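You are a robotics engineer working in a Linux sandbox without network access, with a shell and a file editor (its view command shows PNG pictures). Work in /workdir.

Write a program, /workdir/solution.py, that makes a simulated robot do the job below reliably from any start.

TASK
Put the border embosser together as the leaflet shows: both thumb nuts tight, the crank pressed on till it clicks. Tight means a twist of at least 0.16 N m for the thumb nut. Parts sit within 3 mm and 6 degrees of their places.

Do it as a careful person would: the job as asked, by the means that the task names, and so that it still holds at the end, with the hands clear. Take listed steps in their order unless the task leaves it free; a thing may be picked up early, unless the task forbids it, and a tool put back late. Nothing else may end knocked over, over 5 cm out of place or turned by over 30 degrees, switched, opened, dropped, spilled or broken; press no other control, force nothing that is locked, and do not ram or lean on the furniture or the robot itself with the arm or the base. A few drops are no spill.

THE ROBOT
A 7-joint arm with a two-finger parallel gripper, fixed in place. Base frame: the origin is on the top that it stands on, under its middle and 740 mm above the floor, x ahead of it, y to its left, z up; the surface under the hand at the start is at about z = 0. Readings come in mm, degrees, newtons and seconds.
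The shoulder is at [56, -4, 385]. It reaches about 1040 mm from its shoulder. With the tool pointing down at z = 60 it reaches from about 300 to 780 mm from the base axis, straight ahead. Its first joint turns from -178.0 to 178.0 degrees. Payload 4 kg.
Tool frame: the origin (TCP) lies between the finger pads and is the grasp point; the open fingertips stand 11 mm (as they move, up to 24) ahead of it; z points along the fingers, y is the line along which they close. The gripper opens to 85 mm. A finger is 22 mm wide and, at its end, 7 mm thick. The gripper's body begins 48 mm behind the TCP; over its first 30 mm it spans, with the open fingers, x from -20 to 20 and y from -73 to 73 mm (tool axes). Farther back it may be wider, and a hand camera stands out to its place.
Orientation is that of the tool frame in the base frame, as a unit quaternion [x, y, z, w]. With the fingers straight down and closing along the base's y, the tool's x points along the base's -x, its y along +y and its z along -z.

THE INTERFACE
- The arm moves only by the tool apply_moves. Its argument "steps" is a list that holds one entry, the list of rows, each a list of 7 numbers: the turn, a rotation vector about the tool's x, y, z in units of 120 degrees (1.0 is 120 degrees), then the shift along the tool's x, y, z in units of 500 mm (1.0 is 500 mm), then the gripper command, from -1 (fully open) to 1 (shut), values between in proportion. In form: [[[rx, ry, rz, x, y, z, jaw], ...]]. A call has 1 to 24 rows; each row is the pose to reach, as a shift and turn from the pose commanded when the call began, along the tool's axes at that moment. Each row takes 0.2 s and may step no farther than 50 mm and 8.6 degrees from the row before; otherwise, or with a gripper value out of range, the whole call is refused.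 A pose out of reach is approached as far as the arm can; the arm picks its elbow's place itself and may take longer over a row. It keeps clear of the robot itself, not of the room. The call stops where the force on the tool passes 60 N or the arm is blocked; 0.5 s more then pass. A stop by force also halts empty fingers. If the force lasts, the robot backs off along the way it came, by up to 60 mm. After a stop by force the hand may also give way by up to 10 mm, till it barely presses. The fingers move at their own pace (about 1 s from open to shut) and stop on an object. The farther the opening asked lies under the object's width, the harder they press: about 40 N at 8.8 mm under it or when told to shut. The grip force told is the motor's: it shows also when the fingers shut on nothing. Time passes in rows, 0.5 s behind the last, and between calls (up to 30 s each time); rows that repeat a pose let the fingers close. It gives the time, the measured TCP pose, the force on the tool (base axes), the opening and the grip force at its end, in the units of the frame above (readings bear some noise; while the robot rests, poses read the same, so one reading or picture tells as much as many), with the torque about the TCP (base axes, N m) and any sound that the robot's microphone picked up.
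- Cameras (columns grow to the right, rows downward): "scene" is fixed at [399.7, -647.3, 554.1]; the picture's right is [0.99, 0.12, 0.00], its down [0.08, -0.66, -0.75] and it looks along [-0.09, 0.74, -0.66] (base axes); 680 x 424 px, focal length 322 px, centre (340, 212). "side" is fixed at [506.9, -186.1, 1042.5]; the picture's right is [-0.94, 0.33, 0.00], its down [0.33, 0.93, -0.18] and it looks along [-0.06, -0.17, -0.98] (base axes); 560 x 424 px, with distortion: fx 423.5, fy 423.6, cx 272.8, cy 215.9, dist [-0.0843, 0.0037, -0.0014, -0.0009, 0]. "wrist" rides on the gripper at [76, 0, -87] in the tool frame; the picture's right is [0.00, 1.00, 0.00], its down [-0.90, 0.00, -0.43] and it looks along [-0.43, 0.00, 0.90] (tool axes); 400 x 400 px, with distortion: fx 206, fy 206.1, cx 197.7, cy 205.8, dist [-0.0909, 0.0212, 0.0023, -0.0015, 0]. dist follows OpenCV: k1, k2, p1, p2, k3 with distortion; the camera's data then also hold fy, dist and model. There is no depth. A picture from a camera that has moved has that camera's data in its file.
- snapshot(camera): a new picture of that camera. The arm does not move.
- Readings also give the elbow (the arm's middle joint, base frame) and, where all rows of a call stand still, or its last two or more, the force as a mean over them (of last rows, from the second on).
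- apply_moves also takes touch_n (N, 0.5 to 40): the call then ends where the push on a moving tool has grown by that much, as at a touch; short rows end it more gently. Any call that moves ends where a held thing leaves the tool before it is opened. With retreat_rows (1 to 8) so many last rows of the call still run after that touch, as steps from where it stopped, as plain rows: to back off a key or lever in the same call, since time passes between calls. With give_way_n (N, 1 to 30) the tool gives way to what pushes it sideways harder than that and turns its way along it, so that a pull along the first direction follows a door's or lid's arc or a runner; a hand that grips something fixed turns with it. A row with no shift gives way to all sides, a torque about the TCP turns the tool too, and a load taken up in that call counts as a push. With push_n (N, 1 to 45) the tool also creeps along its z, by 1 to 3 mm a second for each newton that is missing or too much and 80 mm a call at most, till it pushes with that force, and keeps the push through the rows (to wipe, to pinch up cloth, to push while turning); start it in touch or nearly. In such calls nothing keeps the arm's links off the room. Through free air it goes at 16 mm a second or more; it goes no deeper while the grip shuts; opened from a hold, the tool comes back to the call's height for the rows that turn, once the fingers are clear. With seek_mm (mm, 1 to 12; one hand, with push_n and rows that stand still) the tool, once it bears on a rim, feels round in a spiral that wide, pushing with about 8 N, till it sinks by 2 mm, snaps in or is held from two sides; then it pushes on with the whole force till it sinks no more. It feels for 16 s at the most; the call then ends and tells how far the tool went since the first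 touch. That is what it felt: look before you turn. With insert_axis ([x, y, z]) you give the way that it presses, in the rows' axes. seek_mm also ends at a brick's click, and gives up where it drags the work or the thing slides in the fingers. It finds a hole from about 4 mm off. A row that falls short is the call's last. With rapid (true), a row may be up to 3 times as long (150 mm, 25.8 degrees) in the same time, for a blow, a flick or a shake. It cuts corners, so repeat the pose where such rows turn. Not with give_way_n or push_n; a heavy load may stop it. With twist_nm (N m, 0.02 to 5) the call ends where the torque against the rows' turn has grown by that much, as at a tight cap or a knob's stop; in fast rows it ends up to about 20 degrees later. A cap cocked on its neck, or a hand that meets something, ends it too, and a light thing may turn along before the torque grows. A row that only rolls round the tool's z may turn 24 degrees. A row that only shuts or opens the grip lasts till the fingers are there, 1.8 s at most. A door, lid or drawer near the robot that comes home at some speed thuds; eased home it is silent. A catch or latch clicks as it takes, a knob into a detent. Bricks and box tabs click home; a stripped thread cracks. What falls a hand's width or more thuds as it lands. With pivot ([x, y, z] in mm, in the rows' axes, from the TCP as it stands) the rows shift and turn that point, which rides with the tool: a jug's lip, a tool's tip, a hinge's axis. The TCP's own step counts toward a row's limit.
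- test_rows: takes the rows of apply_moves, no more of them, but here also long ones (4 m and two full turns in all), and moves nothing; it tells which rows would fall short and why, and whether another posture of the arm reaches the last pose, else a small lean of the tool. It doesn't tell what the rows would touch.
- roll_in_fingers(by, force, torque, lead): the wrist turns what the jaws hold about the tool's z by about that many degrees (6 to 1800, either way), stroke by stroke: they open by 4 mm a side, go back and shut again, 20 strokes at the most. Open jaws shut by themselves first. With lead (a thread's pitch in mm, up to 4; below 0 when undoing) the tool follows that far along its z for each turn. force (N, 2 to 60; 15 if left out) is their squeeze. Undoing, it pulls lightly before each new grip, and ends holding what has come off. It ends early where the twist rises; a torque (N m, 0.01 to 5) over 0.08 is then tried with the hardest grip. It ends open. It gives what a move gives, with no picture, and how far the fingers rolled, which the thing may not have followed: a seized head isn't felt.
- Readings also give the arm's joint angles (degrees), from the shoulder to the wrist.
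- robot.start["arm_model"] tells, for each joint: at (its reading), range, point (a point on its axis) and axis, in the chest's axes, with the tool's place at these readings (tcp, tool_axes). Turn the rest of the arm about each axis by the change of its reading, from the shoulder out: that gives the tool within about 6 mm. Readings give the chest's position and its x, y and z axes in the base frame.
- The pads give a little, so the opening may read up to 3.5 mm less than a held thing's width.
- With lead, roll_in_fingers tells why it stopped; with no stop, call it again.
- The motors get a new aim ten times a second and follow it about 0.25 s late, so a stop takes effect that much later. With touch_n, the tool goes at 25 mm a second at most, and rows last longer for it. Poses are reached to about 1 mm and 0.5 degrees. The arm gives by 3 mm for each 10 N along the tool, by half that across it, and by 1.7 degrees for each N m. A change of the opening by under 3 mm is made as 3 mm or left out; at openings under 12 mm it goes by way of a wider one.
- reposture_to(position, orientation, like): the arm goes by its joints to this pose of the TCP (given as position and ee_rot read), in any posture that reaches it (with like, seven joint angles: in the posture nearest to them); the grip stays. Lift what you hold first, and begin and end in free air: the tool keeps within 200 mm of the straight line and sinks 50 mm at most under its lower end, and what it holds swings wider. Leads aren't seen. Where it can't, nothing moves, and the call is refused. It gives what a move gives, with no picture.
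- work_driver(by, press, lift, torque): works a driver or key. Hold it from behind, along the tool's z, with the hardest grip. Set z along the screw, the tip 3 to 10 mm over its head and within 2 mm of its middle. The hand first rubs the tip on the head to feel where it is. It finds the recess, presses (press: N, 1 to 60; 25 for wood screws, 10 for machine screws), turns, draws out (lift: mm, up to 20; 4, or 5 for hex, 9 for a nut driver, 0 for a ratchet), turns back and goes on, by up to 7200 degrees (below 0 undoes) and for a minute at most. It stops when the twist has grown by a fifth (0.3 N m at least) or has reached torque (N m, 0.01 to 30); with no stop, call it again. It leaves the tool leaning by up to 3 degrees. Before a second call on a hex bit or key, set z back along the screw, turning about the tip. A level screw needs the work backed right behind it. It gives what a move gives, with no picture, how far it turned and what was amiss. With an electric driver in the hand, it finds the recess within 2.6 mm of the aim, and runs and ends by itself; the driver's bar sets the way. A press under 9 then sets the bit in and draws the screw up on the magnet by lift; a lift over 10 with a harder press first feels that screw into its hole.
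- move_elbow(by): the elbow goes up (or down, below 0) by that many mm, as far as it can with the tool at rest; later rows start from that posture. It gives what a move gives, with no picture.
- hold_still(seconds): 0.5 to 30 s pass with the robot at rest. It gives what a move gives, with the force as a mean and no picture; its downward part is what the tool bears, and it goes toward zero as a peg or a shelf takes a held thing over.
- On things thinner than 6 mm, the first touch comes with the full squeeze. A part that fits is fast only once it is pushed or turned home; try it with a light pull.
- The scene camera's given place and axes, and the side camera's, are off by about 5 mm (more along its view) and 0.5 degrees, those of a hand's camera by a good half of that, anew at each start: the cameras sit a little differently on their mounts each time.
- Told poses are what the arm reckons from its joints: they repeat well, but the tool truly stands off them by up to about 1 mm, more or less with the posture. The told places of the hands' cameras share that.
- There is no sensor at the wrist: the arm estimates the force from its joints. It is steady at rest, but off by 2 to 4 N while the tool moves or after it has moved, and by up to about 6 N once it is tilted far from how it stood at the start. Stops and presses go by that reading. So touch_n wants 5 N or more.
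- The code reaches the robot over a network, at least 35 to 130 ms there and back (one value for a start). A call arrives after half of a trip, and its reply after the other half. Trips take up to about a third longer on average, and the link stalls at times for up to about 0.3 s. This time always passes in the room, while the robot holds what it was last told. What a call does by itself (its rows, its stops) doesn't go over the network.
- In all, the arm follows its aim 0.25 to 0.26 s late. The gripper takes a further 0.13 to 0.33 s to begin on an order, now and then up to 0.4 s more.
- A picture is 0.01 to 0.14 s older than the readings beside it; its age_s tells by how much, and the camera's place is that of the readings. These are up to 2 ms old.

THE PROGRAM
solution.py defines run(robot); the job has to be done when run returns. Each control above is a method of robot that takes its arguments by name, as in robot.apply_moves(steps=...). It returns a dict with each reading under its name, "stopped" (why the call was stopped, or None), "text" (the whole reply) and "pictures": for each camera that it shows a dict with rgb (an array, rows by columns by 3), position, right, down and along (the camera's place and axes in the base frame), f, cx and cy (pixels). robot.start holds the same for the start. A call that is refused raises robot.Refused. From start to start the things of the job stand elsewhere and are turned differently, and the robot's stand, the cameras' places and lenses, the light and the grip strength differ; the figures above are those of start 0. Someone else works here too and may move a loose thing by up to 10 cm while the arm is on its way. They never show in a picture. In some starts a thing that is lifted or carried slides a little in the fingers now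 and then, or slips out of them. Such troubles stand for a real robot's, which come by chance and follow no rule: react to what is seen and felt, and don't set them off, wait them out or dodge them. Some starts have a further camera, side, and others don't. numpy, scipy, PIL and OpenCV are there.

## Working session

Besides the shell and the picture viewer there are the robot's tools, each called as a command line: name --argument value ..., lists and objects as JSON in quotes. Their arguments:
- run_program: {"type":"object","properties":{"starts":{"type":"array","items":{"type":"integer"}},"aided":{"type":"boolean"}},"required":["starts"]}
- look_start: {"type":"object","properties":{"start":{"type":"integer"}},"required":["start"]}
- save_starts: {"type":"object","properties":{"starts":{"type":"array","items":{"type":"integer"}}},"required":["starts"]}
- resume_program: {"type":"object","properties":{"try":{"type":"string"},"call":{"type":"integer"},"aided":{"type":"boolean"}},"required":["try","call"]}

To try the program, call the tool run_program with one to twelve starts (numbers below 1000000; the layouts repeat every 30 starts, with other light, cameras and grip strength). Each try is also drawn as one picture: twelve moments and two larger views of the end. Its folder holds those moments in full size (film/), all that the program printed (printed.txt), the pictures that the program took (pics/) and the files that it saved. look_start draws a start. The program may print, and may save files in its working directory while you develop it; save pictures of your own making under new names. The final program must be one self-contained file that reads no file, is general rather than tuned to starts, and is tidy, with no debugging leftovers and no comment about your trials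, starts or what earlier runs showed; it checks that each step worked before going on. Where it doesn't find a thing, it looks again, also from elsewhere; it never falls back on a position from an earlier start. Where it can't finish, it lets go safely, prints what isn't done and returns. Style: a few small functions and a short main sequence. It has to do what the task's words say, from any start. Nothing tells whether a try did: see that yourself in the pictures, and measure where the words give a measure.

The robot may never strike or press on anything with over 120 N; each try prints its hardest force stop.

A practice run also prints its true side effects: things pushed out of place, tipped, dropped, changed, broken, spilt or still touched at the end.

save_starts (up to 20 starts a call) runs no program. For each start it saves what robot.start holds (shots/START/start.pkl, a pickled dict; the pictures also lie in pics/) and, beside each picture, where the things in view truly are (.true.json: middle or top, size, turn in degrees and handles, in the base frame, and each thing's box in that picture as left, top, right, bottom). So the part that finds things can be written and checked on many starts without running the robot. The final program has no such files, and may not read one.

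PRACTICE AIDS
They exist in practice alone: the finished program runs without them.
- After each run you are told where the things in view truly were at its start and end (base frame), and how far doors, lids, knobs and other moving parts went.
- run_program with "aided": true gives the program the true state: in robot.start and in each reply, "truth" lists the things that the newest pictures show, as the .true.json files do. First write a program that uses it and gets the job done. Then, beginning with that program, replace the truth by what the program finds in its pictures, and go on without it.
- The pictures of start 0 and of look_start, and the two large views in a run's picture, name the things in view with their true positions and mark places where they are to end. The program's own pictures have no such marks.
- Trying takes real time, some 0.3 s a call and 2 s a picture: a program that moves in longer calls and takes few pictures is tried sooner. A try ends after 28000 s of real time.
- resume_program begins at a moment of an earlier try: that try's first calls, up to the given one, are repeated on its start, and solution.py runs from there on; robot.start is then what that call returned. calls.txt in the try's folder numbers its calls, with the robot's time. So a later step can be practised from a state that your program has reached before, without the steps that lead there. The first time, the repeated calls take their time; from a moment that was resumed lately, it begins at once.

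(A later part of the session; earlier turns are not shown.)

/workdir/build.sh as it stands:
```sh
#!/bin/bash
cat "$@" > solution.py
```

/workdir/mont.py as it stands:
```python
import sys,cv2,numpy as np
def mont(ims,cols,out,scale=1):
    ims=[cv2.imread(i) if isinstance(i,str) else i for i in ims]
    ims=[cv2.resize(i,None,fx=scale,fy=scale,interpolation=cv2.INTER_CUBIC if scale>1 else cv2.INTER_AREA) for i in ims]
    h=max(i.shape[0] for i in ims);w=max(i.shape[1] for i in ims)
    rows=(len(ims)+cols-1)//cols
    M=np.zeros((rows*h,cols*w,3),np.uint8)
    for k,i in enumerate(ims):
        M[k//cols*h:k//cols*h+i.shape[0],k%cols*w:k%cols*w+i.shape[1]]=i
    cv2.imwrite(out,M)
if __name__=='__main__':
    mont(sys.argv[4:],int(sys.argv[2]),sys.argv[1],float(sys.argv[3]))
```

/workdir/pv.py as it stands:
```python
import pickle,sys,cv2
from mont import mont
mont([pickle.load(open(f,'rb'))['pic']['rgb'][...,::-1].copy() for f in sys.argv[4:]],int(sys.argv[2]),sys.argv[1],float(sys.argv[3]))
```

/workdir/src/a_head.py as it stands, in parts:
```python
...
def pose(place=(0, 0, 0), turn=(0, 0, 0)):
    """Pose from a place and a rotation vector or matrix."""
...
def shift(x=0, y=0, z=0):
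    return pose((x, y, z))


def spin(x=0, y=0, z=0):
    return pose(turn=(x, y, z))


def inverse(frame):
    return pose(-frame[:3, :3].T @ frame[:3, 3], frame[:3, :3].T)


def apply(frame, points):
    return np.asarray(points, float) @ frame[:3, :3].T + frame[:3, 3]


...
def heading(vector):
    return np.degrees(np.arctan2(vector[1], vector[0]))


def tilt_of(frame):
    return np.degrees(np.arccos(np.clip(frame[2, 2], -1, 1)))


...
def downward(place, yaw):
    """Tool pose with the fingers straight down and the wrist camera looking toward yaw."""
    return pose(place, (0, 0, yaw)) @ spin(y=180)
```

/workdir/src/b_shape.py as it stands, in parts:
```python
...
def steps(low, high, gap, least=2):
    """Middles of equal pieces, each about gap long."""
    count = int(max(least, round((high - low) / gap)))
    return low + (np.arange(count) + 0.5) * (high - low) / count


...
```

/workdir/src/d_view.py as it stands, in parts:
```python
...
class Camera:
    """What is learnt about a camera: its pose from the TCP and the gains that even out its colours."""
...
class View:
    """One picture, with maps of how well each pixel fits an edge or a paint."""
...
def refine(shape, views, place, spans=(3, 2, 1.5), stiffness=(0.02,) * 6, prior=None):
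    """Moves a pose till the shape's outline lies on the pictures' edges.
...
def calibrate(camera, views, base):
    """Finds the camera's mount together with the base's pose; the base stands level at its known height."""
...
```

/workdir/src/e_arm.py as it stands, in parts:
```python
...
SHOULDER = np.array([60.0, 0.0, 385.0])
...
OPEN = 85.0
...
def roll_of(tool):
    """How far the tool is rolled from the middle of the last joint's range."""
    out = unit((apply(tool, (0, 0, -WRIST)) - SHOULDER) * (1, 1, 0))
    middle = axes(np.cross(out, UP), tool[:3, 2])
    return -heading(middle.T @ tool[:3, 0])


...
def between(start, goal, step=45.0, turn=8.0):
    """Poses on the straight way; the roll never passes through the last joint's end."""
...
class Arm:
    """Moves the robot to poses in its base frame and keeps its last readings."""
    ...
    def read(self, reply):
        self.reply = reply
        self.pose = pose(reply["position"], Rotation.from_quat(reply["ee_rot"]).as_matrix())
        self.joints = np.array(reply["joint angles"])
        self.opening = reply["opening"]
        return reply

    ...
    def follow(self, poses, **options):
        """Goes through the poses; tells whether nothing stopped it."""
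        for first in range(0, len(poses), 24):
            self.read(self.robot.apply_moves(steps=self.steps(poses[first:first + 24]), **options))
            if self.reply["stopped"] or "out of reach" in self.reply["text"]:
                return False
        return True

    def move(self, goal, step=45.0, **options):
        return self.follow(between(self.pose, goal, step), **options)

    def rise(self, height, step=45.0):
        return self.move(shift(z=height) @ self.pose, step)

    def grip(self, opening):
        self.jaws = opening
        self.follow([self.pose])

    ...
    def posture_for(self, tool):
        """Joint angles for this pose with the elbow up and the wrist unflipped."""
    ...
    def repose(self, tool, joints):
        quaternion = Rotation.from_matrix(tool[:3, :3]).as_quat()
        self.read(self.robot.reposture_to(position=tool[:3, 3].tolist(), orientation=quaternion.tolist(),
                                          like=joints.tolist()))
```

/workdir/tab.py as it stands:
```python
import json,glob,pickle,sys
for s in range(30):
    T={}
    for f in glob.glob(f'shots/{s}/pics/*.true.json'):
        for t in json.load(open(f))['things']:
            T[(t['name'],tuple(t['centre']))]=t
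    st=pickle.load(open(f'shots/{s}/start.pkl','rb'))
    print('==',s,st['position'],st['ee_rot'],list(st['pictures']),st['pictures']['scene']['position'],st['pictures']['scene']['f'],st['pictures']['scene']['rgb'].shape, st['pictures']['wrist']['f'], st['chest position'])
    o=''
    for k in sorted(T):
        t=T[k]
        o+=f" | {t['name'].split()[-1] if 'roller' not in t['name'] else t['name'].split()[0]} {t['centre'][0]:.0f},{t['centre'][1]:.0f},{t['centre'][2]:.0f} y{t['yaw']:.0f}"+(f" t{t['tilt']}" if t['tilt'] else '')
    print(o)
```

View /workdir/v/leaf.png

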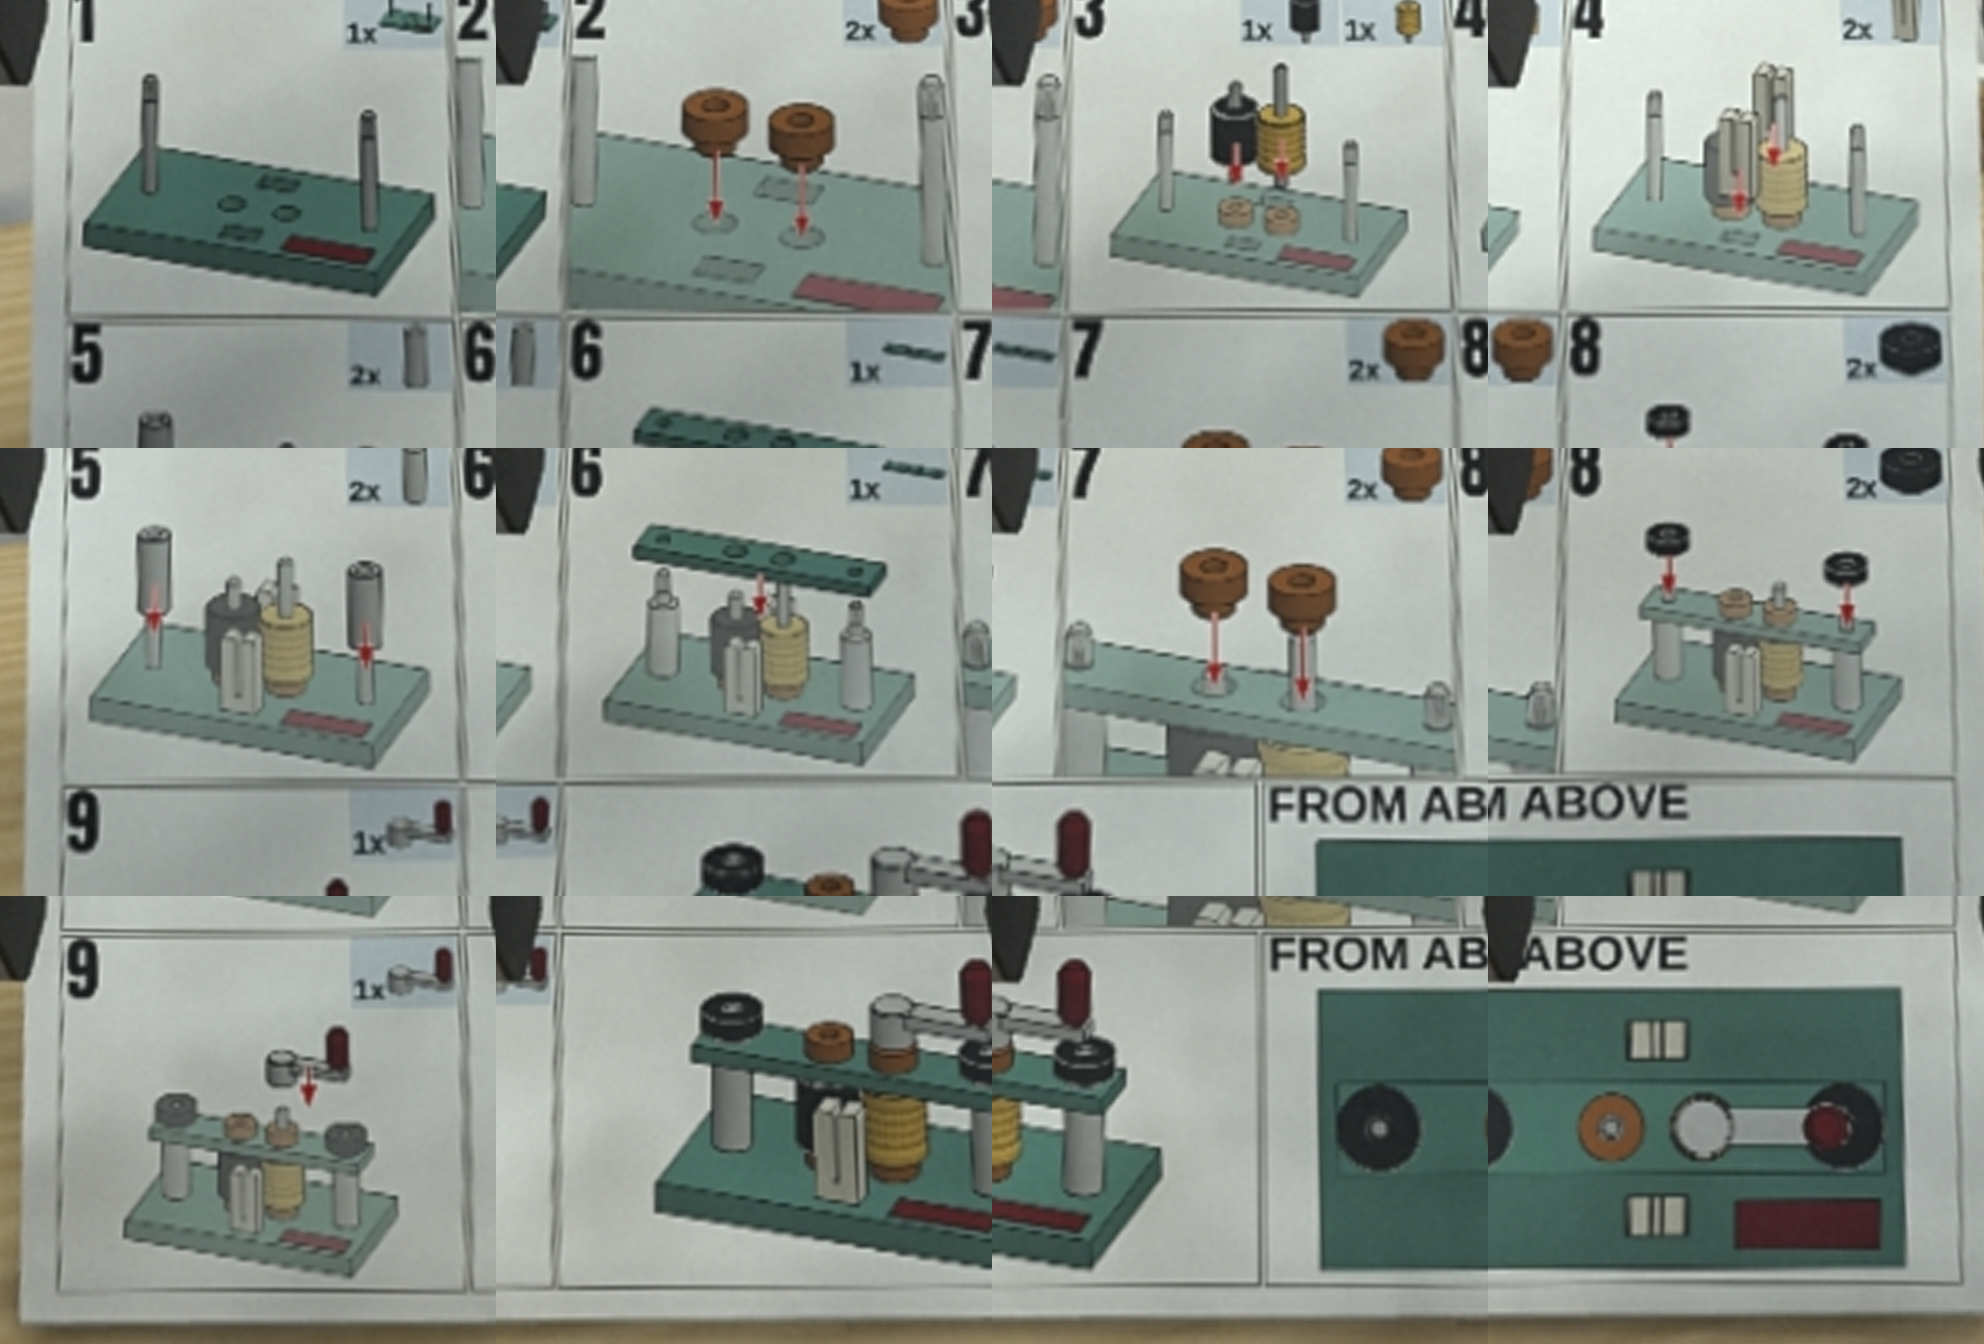

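```bash
cd /workdir && python3 tab.py | cut -c1-620 | sed 's/\[0.001, 1.0, 0.0, 0.0\]//' | awk 'NR%2==1{printf "%s %s ", $1,$2} NR%2==0{print}' | sed 's/ y-\?[0-9]* |/ |/g'
```

```text
== 0  | board 475,-280,13 | brass 272,-204,51 | plate 475,-332,22 | bush 141,-310,16 | bush 445,-409,16 | bush 607,-410,16 | bush 639,-341,16 | base 475,-230,50 | crank 208,-322,17 y-3 t90 | rubber 623,-160,42 | sleeve 225,-270,31 | sleeve 725,-270,31 | guide 220,-190,34 | guide 730,-190,34 | nut 360,-312,15 | nut 789,-374,15 y32
== 1  | leaflet 523,38,133 | brass 576,-152,51 | plate 475,-332,22 | bush 200,-320,16 | bush 367,-330,16 | bush 573,-393,16 | bush 647,-428,16 | base 475,-230,50 | crank 468,-444,13 y-9 t90 | rubber 659,-163,42 | sleeve 225,-270,31 | sleeve 725,-270,31 | guide 220,-190,34 | guide 730,-190,34 | nut 163,-170,15 | nut 793,-262,15 y-95
== 2  | leaflet 373,-44,133 | brass 660,72,43 | plate 425,332,22 | bush 267,369,16 | bush 307,385,16 | bush 393,372,16 | bush 544,332,16 | base 425,230,50 | crank 542,438,13 y-75 t91 | rubber 452,145,42 | sleeve 175,270,31 | sleeve 675,270,31 | guide 170,190,34 | guide 680,190,34 | nut 311,241,15 | nut 741,141,15 y-52
== 3  | leaflet 478,42,133 | brass 527,181,51 | plate 425,382,22 | bush 319,441,16 | bush 549,345,16 | bush 655,446,16 | bush 694,403,16 | base 425,280,50 | crank 263,426,17 y-79 t90 | rubber 265,204,42 | sleeve 175,320,31 | sleeve 675,320,31 | guide 170,240,34 | guide 680,240,34 | nut 101,351,15 | nut 749,280,15 y-39
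== 4  | board 375,330,13 | brass 466,191,51 | plate 375,382,22 | bush 77,418,16 | bush 376,488,9 y43 t2 | bush 675,266,16 | bush 708,214,16 | base 375,280,50 | crank 545,482,13 y73 t90 | rubber 250,186,42 | sleeve 125,320,31 | sleeve 625,320,31 | guide 120,240,34 | guide 630,240,34 | nut 184,475,15 | nut 255,309,15 y12
== 5  | board 375,330,13 | brass 582,232,51 | plate 375,382,22 | bush 59,360,16 | bush 63,283,16 | bush 421,433,16 | bush 689,328,16 | base 375,280,50 | crank 189,492,13 y144 t91 | rubber 502,191,42 | sleeve 125,320,31 | sleeve 625,320,31 | guide 120,240,34 | guide 630,240,34 | nut 312,439,15 | nut 479,460,15 y-102
== 6  | board 498,39,13 | brass 517,-148,51 | plate 535,76,22 | bush 386,98,16 | bush 404,281,16 | bush 519,245,10 y155 t59 | bush 590,-27,16 | base 463,4,50 | crank 334,308,17 y51 t90 | rubber 325,77,43 y-84 t1 | sleeve 315,209,31 | sleeve 668,-145,31 | guide 254,156,34 | guide 615,-205,34 | nut 462,218,15 | nut 532,190,15 y-143
== 7  | leaflet 428,9,133 | brass 573,223,51 | plate 375,382,22 | bush 40,376,16 | bush 268,369,16 | bush 669,206,16 | bush 721,294,16 | base 375,280,50 | crank 162,455,17 y-55 t90 | rubber 488,221,42 | sleeve 125,320,31 | sleeve 625,320,31 | guide 120,240,34 | guide 630,240,34 | nut 57,320,15 | nut 412,479,15 y-158
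== 8  | leaflet 429,-42,133 | brass 543,146,51 | plate 425,332,22 | bush 159,419,16 | bush 523,408,16 | bush 654,466,8 y-23 t180 | bush 719,320,16 | base 425,230,50 | crank 656,371,17 y67 t90 | rubber 302,135,42 | sleeve 175,270,31 | sleeve 675,270,31 | guide 170,190,34 | guide 680,190,34 | nut 110,306,15 | nut 738,254,15 y-173
== 9  | board 280,-425,13 | brass 149,-601,51 | plate 332,-425,22 | bush 229,-245,16 | bush 246,-573,16 | bush 329,-162,16 | bush 378,-734,16 | base 230,-425,50 | crank 347,-606,17 y146 t90 | rubber 177,-298,42 | sleeve 270,-675,31 | sleeve 270,-175,31 | guide 190,-680,34 | guide 190,-170,34 | nut 407,-139,15 | nut 436,-476,12 y179 t44
== 10  | board 425,280,13 | brass 287,184,51 | plate 425,332,22 | bush 289,306,16 | bush 363,375,16 | bush 471,465,8 y-172 t180 | bush 577,274,16 | base 425,230,50 | crank 559,434,16 y33 t75 | rubber 570,146,42 | sleeve 175,270,31 | sleeve 675,270,31 | guide 170,190,34 | guide 680,190,34 | nut 339,426,15 | nut 744,240,15 y164
== 11  | leaflet 405,18,133 | brass 669,246,23 y-81 t90 | plate 425,382,22 | bush 175,433,16 | bush 456,451,16 | bush 504,461,16 | bush 539,286,16 | base 425,280,50 | crank 748,359,17 y122 t90 | rubber 339,198,42 | sleeve 175,320,31 | sleeve 675,320,31 | guide 170,240,34 | guide 822,142,10 y-165 t90 | nut 136,331,15 | nut 288,441,15 y-59
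== 12  | board 425,330,13 | brass 542,127,22 y-17 t73 | plate 425,382,22 | bush 95,301,16 | bush 205,363,16 | bush 557,278,16 | bush 735,279,16 | base 425,280,50 | crank 647,415,17 y-32 t90 | rubber 286,189,42 | sleeve 175,320,31 | sleeve 675,320,31 | guide 170,240,34 | guide 680,240,34 | nut 334,462,15 | nut 546,366,15 y167
== 13  | leaflet 367,-12,133 | brass 481,144,51 | plate 425,332,22 | bush 108,317,16 | bush 236,366,16 | bush 431,377,16 | bush 463,446,11 y-179 t90 | base 425,230,50 | crank 185,431,13 y-43 t91 | rubber 274,161,42 | sleeve 175,270,31 | sleeve 675,270,31 | guide 170,190,34 | guide 680,190,34 | nut 300,408,15 | nut 643,404,15 y-10
== 14  | board 475,-280,13 | brass 238,-137,51 | plate 475,-332,22 | bush 182,-303,16 | bush 290,-438,9 y26 t2 | bush 322,-238,16 | bush 609,-280,16 | base 475,-230,50 | crank 437,-395,17 y36 t90 | rubber 648,-154,42 | sleeve 225,-270,31 | sleeve 725,-270,31 | guide 220,-190,34 | guide 730,-190,34 | nut 167,-167,15 | nut 726,-314,15 y115
== 15  | leaflet 408,-40,133 | brass 415,132,51 | plate 425,332,22 | bush 131,308,16 | bush 558,386,16 | bush 600,400,16 | bush 729,240,16 | base 425,230,50 | crank 411,414,17 y-2 t90 | rubber 363,89,18 y17 t80 | sleeve 175,270,31 | sleeve 675,270,31 | guide 170,190,34 | guide 680,190,34 | nut 285,333,15 | nut 541,309,15 y2
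== 16  | brass 473,-124,51 | plate 535,76,22 | bush 548,216,10 y139 t59 | bush 612,84,16 | bush 698,-36,16 | bush 793,-80,16 | crank 632,-68,17 y138 t90 | rubber 367,-15,42 | sleeve 315,209,31 | sleeve 668,-145,31 | guide 254,156,34 | guide 615,-205,34 | nut 234,261,15 | nut 623,-282,15 y-91
== 17  | board 425,330,13 | brass 601,184,51 | plate 425,382,22 | bush 316,297,16 | bush 358,491,10 y-167 t59 | bush 694,398,16 | bush 740,422,16 | base 425,280,50 | crank 597,437,17 y176 t90 | rubber 430,200,42 | sleeve 175,320,31 | sleeve 675,320,31 | guide 170,240,34 | guide 680,240,34 | nut 269,314,15 | nut 710,487,11 y149 t38
== 18  | board 425,280,13 | brass 647,-9,43 | plate 425,332,22 | bush 171,343,16 | bush 327,408,16 | bush 607,227,16 | bush 730,192,16 | crank 511,398,17 y161 t90 | rubber 376,141,42 | sleeve 175,270,31 | sleeve 675,270,31 | guide 170,190,34 | guide 680,190,34 | nut 441,412,15 | nut 718,343,15 y1
== 19  | board 463,-74,13 | brass 240,-102,51 | plate 500,-111,22 | bush 229,-238,16 | bush 534,38,16 | bush 598,-94,16 | bush 684,110,16 | base 428,-39,50 | crank 410,-341,13 y-122 t90 | rubber 430,82,42 | sleeve 279,-244,31 | sleeve 633,110,31 | guide 219,-191,34 | guide 580,170,34 | nut 397,-219,15 | nut 771,13,12 y164 t43
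== 20  | leaflet 423,-31,133 | brass 686,88,43 | plate 425,332,22 | bush 406,375,17 y106 t9 | bush 465,397,16 | bush 532,329,16 | bush 639,428,16 | crank 160,350,17 y-37 t90 | rubber 396,140,42 | sleeve 175,270,31 | sleeve 675,270,31 | guide 170,190,34 | guide 680,190,34 | nut 246,408,15 | nut 761,293,15 y-52
== 21  | brass 645,143,51 | plate 425,332,22 | bush 108,248,16 | bush 331,405,16 | bush 532,308,16 | bush 762,325,16 | crank 587,365,17 y66 t90 | rubber 316,186,25 y-128 t83 | sleeve 175,270,31 | sleeve 675,270,31 | guide 170,190,34 | guide 680,190,34 | nut 241,342,15 | nut 730,133,15 y150
== 22  | brass 410,-62,51 | plate 535,76,22 | bush 286,299,16 | bush 324,270,16 | bush 560,-78,16 | bush 641,-232,16 | crank 655,70,17 y145 t90 | rubber 370,74,42 | sleeve 315,209,31 | sleeve 668,-145,31 | guide 255,156,34 | guide 615,-205,34 | nut 604,132,15 | nut 724,-65,15 y-81
== 23  | board 498,39,13 | brass 520,-162,51 | plate 535,76,22 | bush 421,269,16 | bush 547,194,16 | bush 671,90,10 y153 t65 | bush 769,-121,16 | base 463,4,50 | crank 466,257,17 y-141 t90 | rubber 272,76,42 | sleeve 315,209,31 | sleeve 668,-145,31 | guide 254,156,34 | guide 615,-205,34 | nut 237,219,15 | nut 656,-191,15 y25
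== 24  | board 425,280,13 | brass 432,154,51 | plate 425,332,22 | bush 128,368,16 | bush 129,231,16 | bush 688,364,16 | bush 753,326,16 | base 425,230,50 | crank 353,411,17 y-59 t85 | rubber 293,214,42 | sleeve 175,270,31 | sleeve 675,270,31 | guide 170,190,34 | guide 680,190,34 | nut 267,402,15 | nut 634,417,15 y65
== 25  | leaflet 381,-37,133 | brass 434,150,51 | plate 425,332,22 | bush 182,414,16 | bush 289,341,16 | bush 485,374,16 | bush 757,200,16 | base 425,230,50 | crank 394,427,13 y-7 t90 | rubber 381,145,42 | sleeve 175,270,31 | sleeve 675,270,31 | guide 170,190,34 | guide 680,190,34 | nut 269,440,9 y52 t13 | nut 630,422,15 y96
== 26  | board 425,280,13 | brass 549,180,51 | plate 425,332,22 | bush 163,424,16 | bush 355,422,16 | bush 710,418,16 | bush 737,151,16 | base 425,230,50 | crank 272,438,13 y-22 t90 | rubber 269,158,42 | sleeve 175,270,31 | sleeve 675,270,31 | guide 170,190,34 | guide 680,190,34 | nut 225,387,15 | nut 610,383,15 y-92
== 27  | board 525,70,13 | brass 402,203,51 | plate 525,18,22 | bush 224,202,16 | bush 483,-50,16 | bush 537,-72,16 | bush 664,106,16 | crank 393,0,17 y-129 t90 | rubber 668,212,42 | sleeve 275,80,31 | sleeve 775,80,31 | guide 270,160,34 | guide 780,160,34 | nut 605,-56,15 | nut 768,-76,15 y-45
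== 28  | leaflet 430,10,133 | brass 500,229,51 | plate 375,382,22 | bush 110,282,16 | bush 155,385,16 | bush 504,477,16 | bush 762,282,8 y-173 t180 | base 375,280,50 | crank 412,440,17 y-176 t90 | rubber 249,189,42 | sleeve 125,320,31 | sleeve 625,320,31 | guide 120,240,34 | guide 630,240,34 | nut 229,427,15 | nut 672,293,15 y-36
== 29  | board 375,330,13 | brass 491,199,51 | plate 375,382,22 | bush 201,428,16 | bush 422,488,9 y-32 t2 | bush 527,317,16 | bush 617,494,10 y165 t59 | base 375,280,50 | crank 112,434,17 y-51 t90 | rubber 306,204,42 | sleeve 125,320,31 | sleeve 625,320,31 | guide 120,240,34 | guide 630,240,34 | nut 464,428,15 | nut 512,444,15 y20
```

```bash
cd /workdir && cat > t3.py <<'EOF'
import pickle,time,builtins
np.set_printoptions(precision=1,suppress=True,linewidth=200)
def print(*a): builtins.print(*a,file=open('log.txt','a'))
class X:
    def __init__(s,robot):
        s.robot=robot; s.a=Arm(robot); s.truth={}; s.n=0; s.see(robot.start)
        s.cam=Camera(robot.start['pictures']['wrist'],s.a.pose[:3,3]) if 'wrist' in robot.start.get('pictures',{}) else None
    def see(s,r):
        for t in r.get('truth',[]): s.truth[t['name'],tuple(t['centre'])]=t
    def log(s,tag,text=False):
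        r=s.a.reply; print(tag,'t',r['time_s'],'pos',r['position'],'F',r['wrist_force'],'M',r['moment'],'op',r['opening'],r['finger_force'],r['stopped'],r.get('sound'))
        if text: print('      >>',r['text'][:600].replace('\n',' | '))
    def snap(s,name):
        a=s.a; a.read(s.robot.hold_still(seconds=0.5)); r=s.robot.snapshot(camera='wrist'); s.see(r); s.last=r['truth']
        pickle.dump(dict(pic=r['pictures']['wrist'],pose=a.pose,opening=a.opening,truth=r['truth']),open(f'{s.n:02d}{name}.pkl','wb')); s.n+=1
        if s.cam is None: s.cam=Camera(r['pictures']['wrist'],a.pose[:3,3])
        return View(r['pictures']['wrist'],s.cam,a.pose,a.opening)
    def goto(s,T,z=0):
        a=s.a
        top=max(z,a.pose[2,3],T[2,3]); up=shift(z=top-a.pose[2,3])@a.pose; over=shift(z=top-T[2,3])@T
        path=(between(a.pose,up) if top>a.pose[2,3]+1 else [])+between(up,over)+(between(over,T) if top>T[2,3]+1 else [])
        txt=s.robot.test_rows(steps=a.steps(path[:24]))['text']
        drift=abs(a.joints-a.posture_for(a.pose)).max()
        if drift>50 or 'every row' not in txt:
            a.move(up); a.repose(over,a.posture_for(over)); print('  repose'); a.move(T)
        else: a.follow(path)
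        a.follow([T,T])
def yaw_for(c,base_yaw,period):
    return min(np.arange(-360,361,period)+base_yaw,key=lambda y:abs(roll_of(downward(c,y))))
def run(robot):
    x=X(robot); a=x.a
    pl=[t for t in x.truth.values() if t['name']=='bridge plate'][0]
    B=pose([*pl['centre'][:2],8],[0,0,pl['yaw']])@shift(y=102)
    az=heading(B[:3,3]-SHOULDER); V=[]
    for k,(ro,pit) in enumerate(((-100,0),(0,12),(100,0))):
        x.goto(downward(apply(B,(0,-25,117)),az+180+ro)@spin(y=pit)); V.append(x.snap('cal'))
    B=calibrate(x.cam,V,B); print('B',B[:3,3],heading(B[:3,0])); pickle.dump((B,x.cam.mount),open('base.pk','wb'))
    T=list(x.truth.values()); get=lambda n:[t for t in T if n in t['name']]
    bu,gu,sl,nu=get('bush'),get('guide'),get('sleeve'),get('nut')
    jobs=[(bu[0],BUSH_SHAPE,(-15.3,0,9),9,22,7),(bu[1],BUSH_SHAPE,(15.3,0,9),9,22,7),
      (get('rubber')[0],RUBBER_SHAPE,(-15.3,0,10),30,30,16),(get('brass')[0],BRASS_SHAPE,(15.3,0,10),30,30,16),
      (gu[0],GUIDE_SHAPE,(0,29,8),32,20,8),(gu[1],GUIDE_SHAPE,(0,-29,8),32,20,8),
      (sl[0],SLEEVE_SHAPE,(-62,0,16),26,18,68),(sl[1],SLEEVE_SHAPE,(62,0,16),26,18,68),
      (pl,PLATE_SHAPE,(0,0,62.4),1.5,30,34),
      (bu[2],BUSH_SHAPE,(-15.3,0,63.4),9,22,15),(bu[3],BUSH_SHAPE,(15.3,0,63.4),9,22,33),
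      (nu[0],NUT_SHAPE,(-62,0,70.4),5,28,14),(nu[1],NUT_SHAPE,(62,0,70.4),5,28,14)]
    by=heading(B[:3,0])
    for t,sh,at,tip,w,depth in jobs:
        print('==',t['name'],t['centre'])
        c=np.array(t['centre']); P=pose(c,[0,0,t['yaw']])@shift(*-sh.middle)
        off=90 if sh is GUIDE_SHAPE else 0
        y=yaw_for(c,t['yaw']+off,180) if sh in(GUIDE_SHAPE,PLATE_SHAPE) else heading(c-SHOULDER)+180
        V=[]; a.jaws=OPEN
        for j,s in enumerate((-45,45)):
            x.goto(downward([c[0],c[1],125],y)@shift(x=-20,y=s),135); V.append(x.snap('near'))
        z=P[2,3]; P=refine(sh,V,P,stiffness=(.02,.02,1,3,3,.02)); print('  fit',apply(P,sh.middle),tilt_of(P))
        if sh in(GUIDE_SHAPE,PLATE_SHAPE): y=yaw_for(c,heading(P[:3,0])+off,180)
        z=18.3 if sh is PLATE_SHAPE else 8.3
        G=downward([P[0,3],P[1,3],z+tip+23],y); a.jaws=w+16
        x.goto(G); x.log('  at'); a.grip(w-(4 if sh is not PLATE_SHAPE else 9)); x.log('  grip')
        a.move(shift(z=30)@G,15); x.snap('held'); x.log('  lifted')
        goal=apply(B,at); H=downward(goal+(0,0,tip+23),yaw_for(goal,by+off,180))
        x.goto(shift(z=depth+6)@H,125+tip+23); x.snap('over'); x.log('  over')
        a.move(shift(z=-3)@H,5,touch_n=7); x.log('  down dz %.1f'%(a.pose[2,3]-H[2,3]),True)
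        if a.pose[2,3]-H[2,3]>1.5 and sh is not NUT_SHAPE:
            a.follow([a.pose]*3,push_n=12,seek_mm=4); x.log('  seek d '+str(a.pose[:3,3]-H[:3,3]),True)
        if sh is NUT_SHAPE:
            for k in range(4):
                a.read(robot.roll_in_fingers(by=1800,torque=0.25,lead=1.25)); x.log('  roll dz %.1f'%(a.pose[2,3]-H[2,3]),True)
                if a.pose[2,3]-H[2,3]<0.5: break
        a.grip(w+10); a.rise(25); a.jaws=OPEN; a.rise(45); x.snap('after'); print('  truth',[(u['name'],apply(inverse(B),u['centre']),u['tilt']) for u in x.last if u['name']==t['name'] and np.linalg.norm(u['centre']-B[:3,3])<130])
EOF
./build.sh src/*.py t3.py
```

```text
(no output)
```

run_program --starts '[22,23]' --aided true

```text
start 22: the program crashed; ended at 177 s after 163 calls; force stops 0; side effects: none; picture: runs/010_start22/film.png
truly, at the start (base frame, mm): bronze bush middle [641.0, -232.0, 16.0], turned 46.0 degrees; bronze bush middle [324.0, 270.0, 16.0], turned -84.0 degrees; bronze bush middle [560.0, -78.0, 16.0], turned 51.0 degrees; bronze bush middle [286.0, 299.0, 16.0], turned -81.0 degrees; brass pattern roller middle [410.0, -62.0, 51.0], turned -165.0 degrees; rubber roller middle [370.0, 74.0, 42.0], turned 140.0 degrees; strip guide middle [615.0, -205.0, 34.0], turned 115.0 degrees; spacer sleeve middle [668.0, -145.0, 31.0], turned 135.0 degrees; strip guide middle [255.0, 156.0, 34.0], turned 155.0 degrees; spacer sleeve middle [315.0, 209.0, 31.0], turned 135.0 degrees; bridge plate middle [535.0, 76.0, 22.0], turned 135.0 degrees; thumb nut middle [724.0, -65.0, 15.0], turned -81.0 degrees; thumb nut middle [604.0, 132.0, 15.0], turned -140.0 degrees; hand crank middle [655.0, 70.0, 17.0], turned 145.0 degrees
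truly, at the end (base frame, mm): bronze bush middle [474.0, -7.0, 25.0], turned 25.0 degrees; bronze bush middle [453.0, 14.0, 25.0], turned -166.0 degrees; bronze bush middle [560.0, -78.0, 16.0], turned 51.0 degrees; bronze bush middle [286.0, 299.0, 16.0], turned -81.0 degrees; brass pattern roller middle [425.0, 27.0, 42.0], turned -45.0 degrees; rubber roller middle [474.0, -7.0, 51.0], turned 90.0 degrees; strip guide middle [443.0, -17.0, 42.0], turned 136.0 degrees; spacer sleeve middle [668.0, -145.0, 31.0], turned 135.0 degrees; strip guide middle [255.0, 156.0, 34.0], turned 155.0 degrees; spacer sleeve middle [315.0, 209.0, 31.0], turned 135.0 degrees; bridge plate middle [535.0, 76.0, 22.0], turned 135.0 degrees; thumb nut middle [724.0, -65.0, 15.0], turned -81.0 degrees; thumb nut middle [604.0, 132.0, 15.0], turned -140.0 degrees; hand crank middle [655.0, 70.0, 17.0], turned 145.0 degrees; embosser base middle [463.0, 3.0, 50.0], turned 135.0 degrees; border embosser board middle [499.0, 39.0, 13.0], turned 135.0 degrees
Traceback (most recent call last):
  File "solution.py", line 542, in run
    x.goto(downward([c[0],c[1],125],y)@shift(x=-20,y=s),135); V.append(x.snap('near'))
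    ~~~~~~^^^^^^^^^^^^^^^^^^^^^^^^^^^^^^^^^^^^^^^^^^^^^^^^^^
  File "solution.py", line 512, in goto
    a.move(up); a.repose(over,a.posture_for(over)); print('  repose'); a.move(T)
                ~~~~~~~~^^^^^^^^^^^^^^^^^^^^^^^^^^
  File "solution.py", line 484, in repose
    self.read(self.robot.reposture_to(position=tool[:3, 3].tolist(), orientation=quaternion.tolist(),
              ~~~~~~~~~~~~~~~~~~~~~~~^^^^^^^^^^^^^^^^^^^^^^^^^^^^^^^^^^^^^^^^^^^^^^^^^^^^^^^^^^^^^^^^
Refused: it found no way there; nothing moved

start 23: the program crashed; ended at 103 s after 79 calls; force stops 0; side effects: none; picture: runs/010_start23/film.png
truly, at the start (base frame, mm): bronze bush middle [769.0, -121.0, 16.0], turned -135.0 degrees; bronze bush middle [421.0, 269.0, 16.0], turned -60.0 degrees; bronze bush middle [671.0, 90.0, 10.0], turned 153.0 degrees; bronze bush middle [547.0, 194.0, 16.0], turned 118.0 degrees; brass pattern roller middle [520.0, -162.0, 51.0], turned 111.0 degrees; rubber roller middle [272.0, 76.0, 42.0], turned 176.0 degrees; strip guide middle [615.0, -205.0, 34.0], turned 115.0 degrees; spacer sleeve middle [668.0, -145.0, 31.0], turned 135.0 degrees; strip guide middle [254.0, 156.0, 34.0], turned 155.0 degrees; spacer sleeve middle [315.0, 209.0, 31.0], turned 135.0 degrees; bridge plate middle [535.0, 76.0, 22.0], turned 135.0 degrees; thumb nut middle [656.0, -191.0, 15.0], turned 25.0 degrees; thumb nut middle [237.0, 219.0, 15.0], turned -134.0 degrees; hand crank middle [466.0, 257.0, 17.0], turned -141.0 degrees; embosser base middle [463.0, 4.0, 50.0], turned 135.0 degrees; border embosser board middle [498.0, 39.0, 13.0], turned 135.0 degrees
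truly, at the end (base frame, mm): bronze bush middle [474.0, -7.0, 25.0], turned -170.0 degrees; bronze bush middle [410.0, 259.0, 18.0], turned -18.0 degrees; bronze bush middle [671.0, 90.0, 10.0], turned 153.0 degrees; bronze bush middle [547.0, 194.0, 16.0], turned 118.0 degrees; brass pattern roller middle [520.0, -162.0, 51.0], turned 111.0 degrees; rubber roller middle [272.0, 76.0, 42.0], turned 176.0 degrees; strip guide middle [615.0, -205.0, 34.0], turned 115.0 degrees; spacer sleeve middle [668.0, -145.0, 31.0], turned 135.0 degrees; strip guide middle [255.0, 156.0, 34.0], turned 155.0 degrees; spacer sleeve middle [315.0, 209.0, 31.0], turned 135.0 degrees; bridge plate middle [535.0, 76.0, 22.0], turned 135.0 degrees; thumb nut middle [656.0, -191.0, 15.0], turned 25.0 degrees; thumb nut middle [237.0, 219.0, 15.0], turned -134.0 degrees; hand crank middle [465.0, 261.0, 17.0], turned -135.0 degrees; embosser base middle [463.0, 4.0, 50.0], turned 135.0 degrees; border embosser board middle [499.0, 39.0, 13.0], turned 135.0 degrees
Traceback (most recent call last):
  File "solution.py", line 542, in run
    x.goto(downward([c[0],c[1],125],y)@shift(x=-20,y=s),135); V.append(x.snap('near'))
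    ~~~~~~^^^^^^^^^^^^^^^^^^^^^^^^^^^^^^^^^^^^^^^^^^^^^^^^^^
  File "solution.py", line 512, in goto
    a.move(up); a.repose(over,a.posture_for(over)); print('  repose'); a.move(T)
                ~~~~~~~~^^^^^^^^^^^^^^^^^^^^^^^^^^
  File "solution.py", line 484, in repose
    self.read(self.robot.reposture_to(position=tool[:3, 3].tolist(), orientation=quaternion.tolist(),
              ~~~~~~~~~~~~~~~~~~~~~~~^^^^^^^^^^^^^^^^^^^^^^^^^^^^^^^^^^^^^^^^^^^^^^^^^^^^^^^^^^^^^^^^
Refused: it found no way there; nothing moved
```

```bash
cd /workdir && cut -c1-520 runs/010_start22/log.txt; cut -c1-300 runs/010_start23/log.txt; ls runs/010_start22
```

```text
  repose
B [463.3   3.6   8. ] 134.99775200886032
== bronze bush [641.0, -232.0, 16.0]
  repose
  fit [ 640.7 -231.9   16.9] 0.037452072487040605
  at t 41.8 pos [640.3, -231.9, 39.6] F [-0.7, 0.5, -0.7] M [0.05, -0.18, 0.1] op 38.0 0.0 None None
  grip t 42.9 pos [640.3, -231.9, 39.6] F [-0.6, 0.6, -0.7] M [0.07, -0.19, 0.09] op 22.0 11.7 None None
  lifted t 45.1 pos [640.5, -232.4, 70.6] F [-0.4, 0.1, -0.8] M [0.06, -0.14, -0.15] op 21.5 11.8 None None
  over t 50.2 pos [474.2, -7.5, 62.1] F [0.3, 0.8, 0.5] M [-0.08, 0.04, -0.01] op 21.5 11.4 None None
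  down dz -1.0 t 51.6 pos [474.3, -7.0, 48.0] F [-1.3, 1.6, 4.4] M [0.05, 0.18, 0.0] op 21.5 11.6 None None
      >> time_s: 51.6 | position: [474.3, -7.0, 48.0] | ee_rot: [0.925, -0.38, 0.0, -0.001] | wrist_force: [-1.3, 1.6, 4.4] | moment: [0.05, 0.18, 0.0] | opening: 21.5 | finger_force: 11.6 | joint angles: [1.7, 49.5, 4.1, 113.2, -10.4, 17.5, -33.9] | elbow: [380.0, 3.9, 658.0] | joints allow a turn about the tool's z of: [190.0, -280.0] | chest position: [0.1, -0.1, 384.9] | chest axes: [[1.0, 0.0, 0.0001], [0.0, 1.0, 0.0], [-0.0001, 0.0, 1.0]]
  truth [('bronze bush', array([-15.1,  -0.1,  17. ]), 0), ('bronze bush', array([-126.1,  -10.7,    8. ]), 0)]
== bronze bush [324.0, 270.0, 16.0]
  fit [324.  270.8  16.6] 0.010272551058028002
  at t 67.9 pos [324.2, 271.2, 39.6] F [-0.7, 0.3, 0.3] M [-0.12, -0.02, 0.14] op 38.0 0.1 None None
  grip t 69.1 pos [324.2, 271.0, 40.0] F [-0.4, -0.1, 0.7] M [-0.05, 0.0, 0.04] op 22.0 11.6 None None
  lifted t 71.3 pos [323.5, 270.2, 70.4] F [-0.3, 0.5, -0.9] M [0.02, -0.01, 0.04] op 22.0 12.3 None None
  over t 77.3 pos [452.4, 15.3, 62.3] F [0.2, 0.1, -0.7] M [0.03, 0.11, -0.16] op 22.0 11.9 None None
  down dz -0.8 t 79.0 pos [452.6, 14.2, 48.2] F [0.5, 0.2, 1.0] M [-0.1, 0.01, 0.03] op 22.0 11.8 stopped in row 4: the force on the tool changed by as much as was asked; the commanded pose now lies on the row's line, as far along as the tool got None
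      >> time_s: 79.0 | position: [452.6, 14.2, 48.2] | ee_rot: [0.923, -0.384, -0.001, 0.001] | wrist_force: [0.5, 0.2, 1.0] | moment: [-0.1, 0.01, 0.03] | opening: 22.0 | finger_force: 11.8 | joint angles: [4.9, 48.7, 4.2, 117.1, -12.3, 14.8, -35.3] | elbow: [376.2, 20.9, 661.9] | joints allow a turn about the tool's z of: [190.0, -290.0] | chest position: [0.1, -0.1, 384.9] | chest axes: [[1.0, 0.0, 0.0], [0.0, 1.0, 0.0], [0.0, 0.0, 1.0]] | stopped in row 4: the force on the tool changed by as much as was asked;
  truth [('bronze bush', array([-15.1,  -0.1,  17. ]), 0), ('bronze bush', array([15.3,  0.6, 17. ]), 0), ('bronze bush', array([-126.1,  -10.7,    8. ]), 0)]
== rubber roller [370.0, 74.0, 42.0]
  fit [369.9  74.2  42.4] 0.1964220124338789
  at t 94.1 pos [370.3, 73.7, 61.6] F [-0.4, 0.6, 0.8] M [-0.05, -0.13, 0.08] op 46.5 0.0 None None
  grip t 95.4 pos [370.3, 73.7, 61.6] F [-0.5, 0.6, 1.0] M [-0.07, -0.14, 0.07] op 30.0 10.0 None None
  lifted t 97.4 pos [369.3, 75.1, 90.9] F [-0.4, -0.2, -0.5] M [-0.03, -0.2, -0.01] op 29.5 11.1 None None
  over t 102.5 pos [474.3, -6.9, 92.8] F [0.0, -0.4, -0.2] M [-0.01, 0.07, 0.08] op 29.5 10.4 None None
  down dz -0.5 t 104.4 pos [473.9, -6.8, 70.5] F [0.0, -0.4, 1.1] M [0.07, -0.13, 0.0] op 29.5 10.4 stopped in row 5: the force on the tool changed by as much as was asked; the commanded pose now lies on the row's line, as far along as the tool got None
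      >> time_s: 104.4 | position: [473.9, -6.8, 70.5] | ee_rot: [0.924, -0.383, 0.001, 0.001] | wrist_force: [0.0, -0.4, 1.1] | moment: [0.07, -0.13, 0.0] | opening: 29.5 | finger_force: 10.4 | joint angles: [3.0, 46.4, 5.6, 113.5, -10.8, 20.5, -34.0] | elbow: [364.9, 10.1, 675.0] | joints allow a turn about the tool's z of: [190.0, -280.0] | chest position: [0.1, -0.1, 384.9] | chest axes: [[1.0, 0.0, 0.0], [0.0, 1.0, 0.0], [0.0, 0.0, 1.0]] | stopped in row 5: the force on the tool changed by as much as was asked
  truth [('rubber roller', array([-15.1,  -0.1,  43. ]), 0)]
== brass pattern roller [410.0, -62.0, 51.0]
  fit [410.1 -62.3  51.6] 0.02659666774007354
  at t 118.8 pos [409.0, -62.5, 62.0] F [-0.8, 0.6, 1.0] M [-0.01, -0.13, 0.02] op 46.5 0.2 None None
  grip t 120.2 pos [409.0, -62.2, 62.1] F [-0.8, 0.1, 1.3] M [0.05, -0.06, -0.04] op 30.0 11.4 None None
  lifted t 122.2 pos [410.3, -61.7, 90.8] F [0.3, -0.5, -2.5] M [0.13, 0.07, -0.18] op 30.0 11.4 None None
  over t 126.8 pos [452.7, 13.9, 93.0] F [-0.3, 0.0, -0.7] M [-0.12, -0.1, 0.08] op 29.5 11.5 None None
  down dz 8.1 t 128.5 pos [451.0, 15.0, 79.1] F [-0.1, 0.8, -2.3] M [0.12, -0.01, 0.12] op 29.5 11.6 stopped in row 6: the force on the tool changed by as much as was asked; the commanded pose now lies on the row's line, as far along as the tool got None
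      >> time_s: 128.5 | position: [451.0, 15.0, 79.1] | ee_rot: [0.924, -0.382, 0.003, 0.0] | wrist_force: [-0.1, 0.8, -2.3] | moment: [0.12, -0.01, 0.12] | opening: 29.5 | finger_force: 11.6 | joint angles: [5.4, 44.0, 4.7, 118.1, -10.1, 18.0, -37.4] | elbow: [352.1, 22.0, 687.0] | joints allow a turn about the tool's z of: [190.0, -290.0] | chest position: [0.1, -0.1, 384.9] | chest axes: [[1.0, 0.0, 0.0], [0.0, 1.0, 0.0], [0.0, 0.0, 1.0]] | stopped in row 6: the force on the tool changed by as much as was asked
  seek d [ 4.3 -1.1 -7.6] t 145.3 pos [456.7, 13.3, 63.4] F [-0.5, 0.8, -1.2] M [-0.24, -0.02, -0.04] op 29.5 11.5 stopped in row 3: it sank and bears again, or is held from two sides; the commanded pose is now the measured one None
      >> time_s: 145.3 | position: [456.7, 13.3, 63.4] | ee_rot: [0.928, -0.373, 0.003, 0.0] | wrist_force: [-0.5, 0.8, -1.2] | mean force: [-0.71, 0.1, 6.12] | moment: [-0.24, -0.02, -0.04] | opening: 29.5 | finger_force: 11.5 | joint angles: [5.0, 46.5, 4.4, 117.0, -10.3, 16.4, -36.0] | elbow: [365.1, 21.1, 674.0] | joints allow a turn about the tool's z of: [190.0, -290.0] | the tool went since the first touch: [4.1, -1.5, -11.3] | chest position: [0.1, -0.1, 384.9] | chest axes: [[1.0, 0.0, 0.0], [0.0, 1.0, 0.0
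  truth [('brass pattern roller', array([43.6, 10.5, 34. ]), 110)]
== strip guide [615.0, -205.0, 34.0]
  fit [ 615.5 -205.2   34.5] 0.053471389398441406
  at t 161.4 pos [615.4, -204.9, 63.7] F [0.3, 0.3, 0.4] M [-0.07, -0.04, 0.04] op 36.5 0.1 None None
  grip t 163.2 pos [615.4, -204.8, 63.6] F [0.3, 0.2, 0.6] M [-0.06, -0.03, 0.03] op 20.5 14.2 None None
  lifted t 165.2 pos [616.0, -205.5, 93.0] F [0.1, 0.8, 0.5] M [-0.07, -0.09, -0.06] op 20.5 12.9 None None
  over t 170.1 pos [442.5, -16.8, 85.4] F [-0.5, 0.0, 0.0] M [-0.16, -0.12, -0.1] op 20.0 14.1 None None
  down dz 0.5 t 171.8 pos [443.0, -17.1, 71.5] F [-0.4, 1.3, 1.1] M [-0.19, -0.09, 0.0] op 20.0 14.0 stopped in row 4: the force on the tool changed by as much as was asked; the commanded pose now lies on the row's line, as far along as the tool got None
      >> time_s: 171.8 | position: [443.0, -17.1, 71.5] | ee_rot: [0.924, 0.382, 0.0, 0.001] | wrist_force: [-0.4, 1.3, 1.1] | moment: [-0.19, -0.09, 0.0] | opening: 20.0 | finger_force: 14.0 | joint angles: [-9.7, 45.6, -9.9, 118.8, 24.4, 17.5, 24.2] | elbow: [353.8, -56.1, 679.9] | joints allow a turn about the tool's z of: [290.0, -200.0] | chest position: [0.1, -0.1, 384.9] | chest axes: [[1.0, 0.0, 0.0], [0.0, 1.0, 0.0], [0.0, 0.0, 1.0]] | stopped in row 4: the force on the tool changed by as much as was asked
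  truth [('strip guide', array([-0.2, 28.9, 34. ]), 0)]
== strip guide [255.0, 156.0, 34.0]
  repose
B [463.4   3.5   8. ] 136.94611034961167
== bronze bush [769.0, -121.0, 16.0]
  repose
  fit [ 768.1 -120.4   16.6] 0.00670854238825553
  at t 42.1 pos [768.4, -120.6, 39.8] F [0.3, -1.8, 0.2] M [0.14, 0.13, -0.07] op 38.0 0.1 None None
  grip t 44.2 pos [768.4, -120.7, 39.7] F [0.3, -1.8, 0.2] M [0.15, 0.15, -0.07] op 22.1 11.0 None None
  lifted t 46.4 pos [767.9, -119.9, 70.7] F [-0.3, -0.9, -0.9] M [0.12, 0.13, -0.01] op 22.1 11.6 None None
  over t 51.9 pos [474.8, -7.2, 61.1] F [-1.4, 0.2, 0.9] M [-0.1, -0.08, 0.07] op 22.1 10.9 None None
  down dz 6.3 t 53.4 pos [474.5, -7.0, 55.3] F [-0.1, 0.8, 0.0] M [-0.17, 0.12, -0.02] op 22.1 11.1 stopped in row 4: the force on the tool changed by as much as was asked; the commanded pose now lies on the row's line, as far along as the tool got None
      >> time_s: 53.4 | position: [474.5, -7.0, 55.3] | ee_rot: [0.929, -0.369, 0.0, 0.001] | wrist_force: [-0.1, 0.8, 0.0] | moment: [-0.17, 0.12, -0.02] | opening: 22.1 | finger_force: 11.1 | joint angles: [1.9, 48.5, 4.3, 113.1, -9.7, 18.8, -33.2] | elbow: [376.0, 5.0, 662.9] | joints allow a tur
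  seek d [ 0.5 -2.  -1.2] t 70.5 pos [475.0, -9.0, 47.8] F [-2.2, 13.1, 7.0] M [0.03, -0.27, -0.05] op 21.6 11.4 None None
      >> time_s: 70.5 | position: [475.0, -9.0, 47.8] | ee_rot: [0.936, -0.352, -0.005, -0.004] | wrist_force: [-2.2, 13.1, 7.0] | mean force: [-2.19, -0.68, 8.72] | moment: [0.03, -0.27, -0.05] | opening: 21.6 | finger_force: 11.4 | joint angles: [0.3, 49.7, 3.1, 112.5, -9.4, 18.5, -30.5] | elbow: 
  truth [('bronze bush', array([-14.9,   0.4,  17. ]), 0)]
== bronze bush [421.0, 269.0, 16.0]
  fit [420.8 269.9  16.1] 0.01574868086472127
  at t 86.5 pos [422.5, 267.8, 43.4] F [-2.7, -7.5, 20.0] M [-0.35, -0.38, -0.3] op 40.0 4.5 None None
  grip t 87.9 pos [423.6, 272.9, 45.6] F [-1.6, -1.7, 20.7] M [-0.09, -0.08, -0.1] op 19.1 2.4 None None
  lifted t 89.9 pos [417.3, 266.7, 60.4] F [0.9, 0.2, 0.0] M [-0.1, 0.24, -0.08] op 17.9 0.1 None None
  over t 96.0 pos [452.1, 13.8, 62.0] F [0.3, 0.2, -0.4] M [-0.05, 0.2, -0.15] op 17.9 0.1 None None
  down dz -1.2 t 97.7 pos [452.4, 14.4, 47.8] F [-1.5, -1.1, 2.9] M [0.05, 0.06, -0.06] op 17.9 0.1 stopped in row 4: the force on the tool changed by as much as was asked; the commanded pose now lies on the row's line, as far along as the tool got None
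      >> time_s: 97.7 | position: [452.4, 14.4, 47.8] | ee_rot: [0.931, -0.364, 0.0, 0.0] | wrist_force: [-1.5, -1.1, 2.9] | moment: [0.05, 0.06, -0.06] | opening: 17.9 | finger_force: 0.1 | joint angles: [4.7, 48.7, 4.0, 117.3, -12.4, 14.4, -32.7] | elbow: [375.9, 20.8, 662.1] | joints allow a turn
  truth [('bronze bush', array([-14.9,   0.4,  17. ]), 0)]
== rubber roller [272.0, 76.0, 42.0]
00cal.pkl
01cal.pkl
02cal.pkl
03near.pkl
04near.pkl
05held.pkl
06over.pkl
07after.pkl
08near.pkl
09near.pkl
10held.pkl
11over.pkl
12after.pkl
13near.pkl
14near.pkl
15held.pkl
16over.pkl
17after.pkl
18near.pkl
19near.pkl
20held.pkl
21over.pkl
22after.pkl
23near.pkl
24near.pkl
25held.pkl
26over.pkl
27after.pkl
base.pk
calls.txt
film
film.png
log.txt
pics
printed.txt
solution.py
```

```bash
cd /workdir && r=runs/010_start22; python3 pv.py v/a.png 4 1.2 $r/05held.pkl $r/06over.pkl $r/15held.pkl $r/16over.pkl $r/20held.pkl $r/21over.pkl $r/22after.pkl $r/26over.pkl; cat $r/calls.txt | sed -n 112,135p | cut -c1-150
```

```text
112 116.4 s hold_still
113 116.4 s snapshot
114 116.5 s test_rows
115 117.9 s apply_moves
116 118.8 s apply_moves
117 120.2 s apply_moves
118 121.1 s apply_moves
119 122.2 s hold_still
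120 122.2 s snapshot
121 122.3 s test_rows
122 124.8 s apply_moves
123 125.8 s apply_moves
124 126.8 s hold_still
125 126.9 s snapshot
126 128.5 s apply_moves
127 145.3 s apply_moves
128 146.3 s apply_moves
129 147.0 s apply_moves
130 148.3 s apply_moves
131 149.4 s hold_still
132 149.4 s snapshot
133 149.5 s test_rows
134 152.7 s apply_moves
135 153.7 s apply_moves
```

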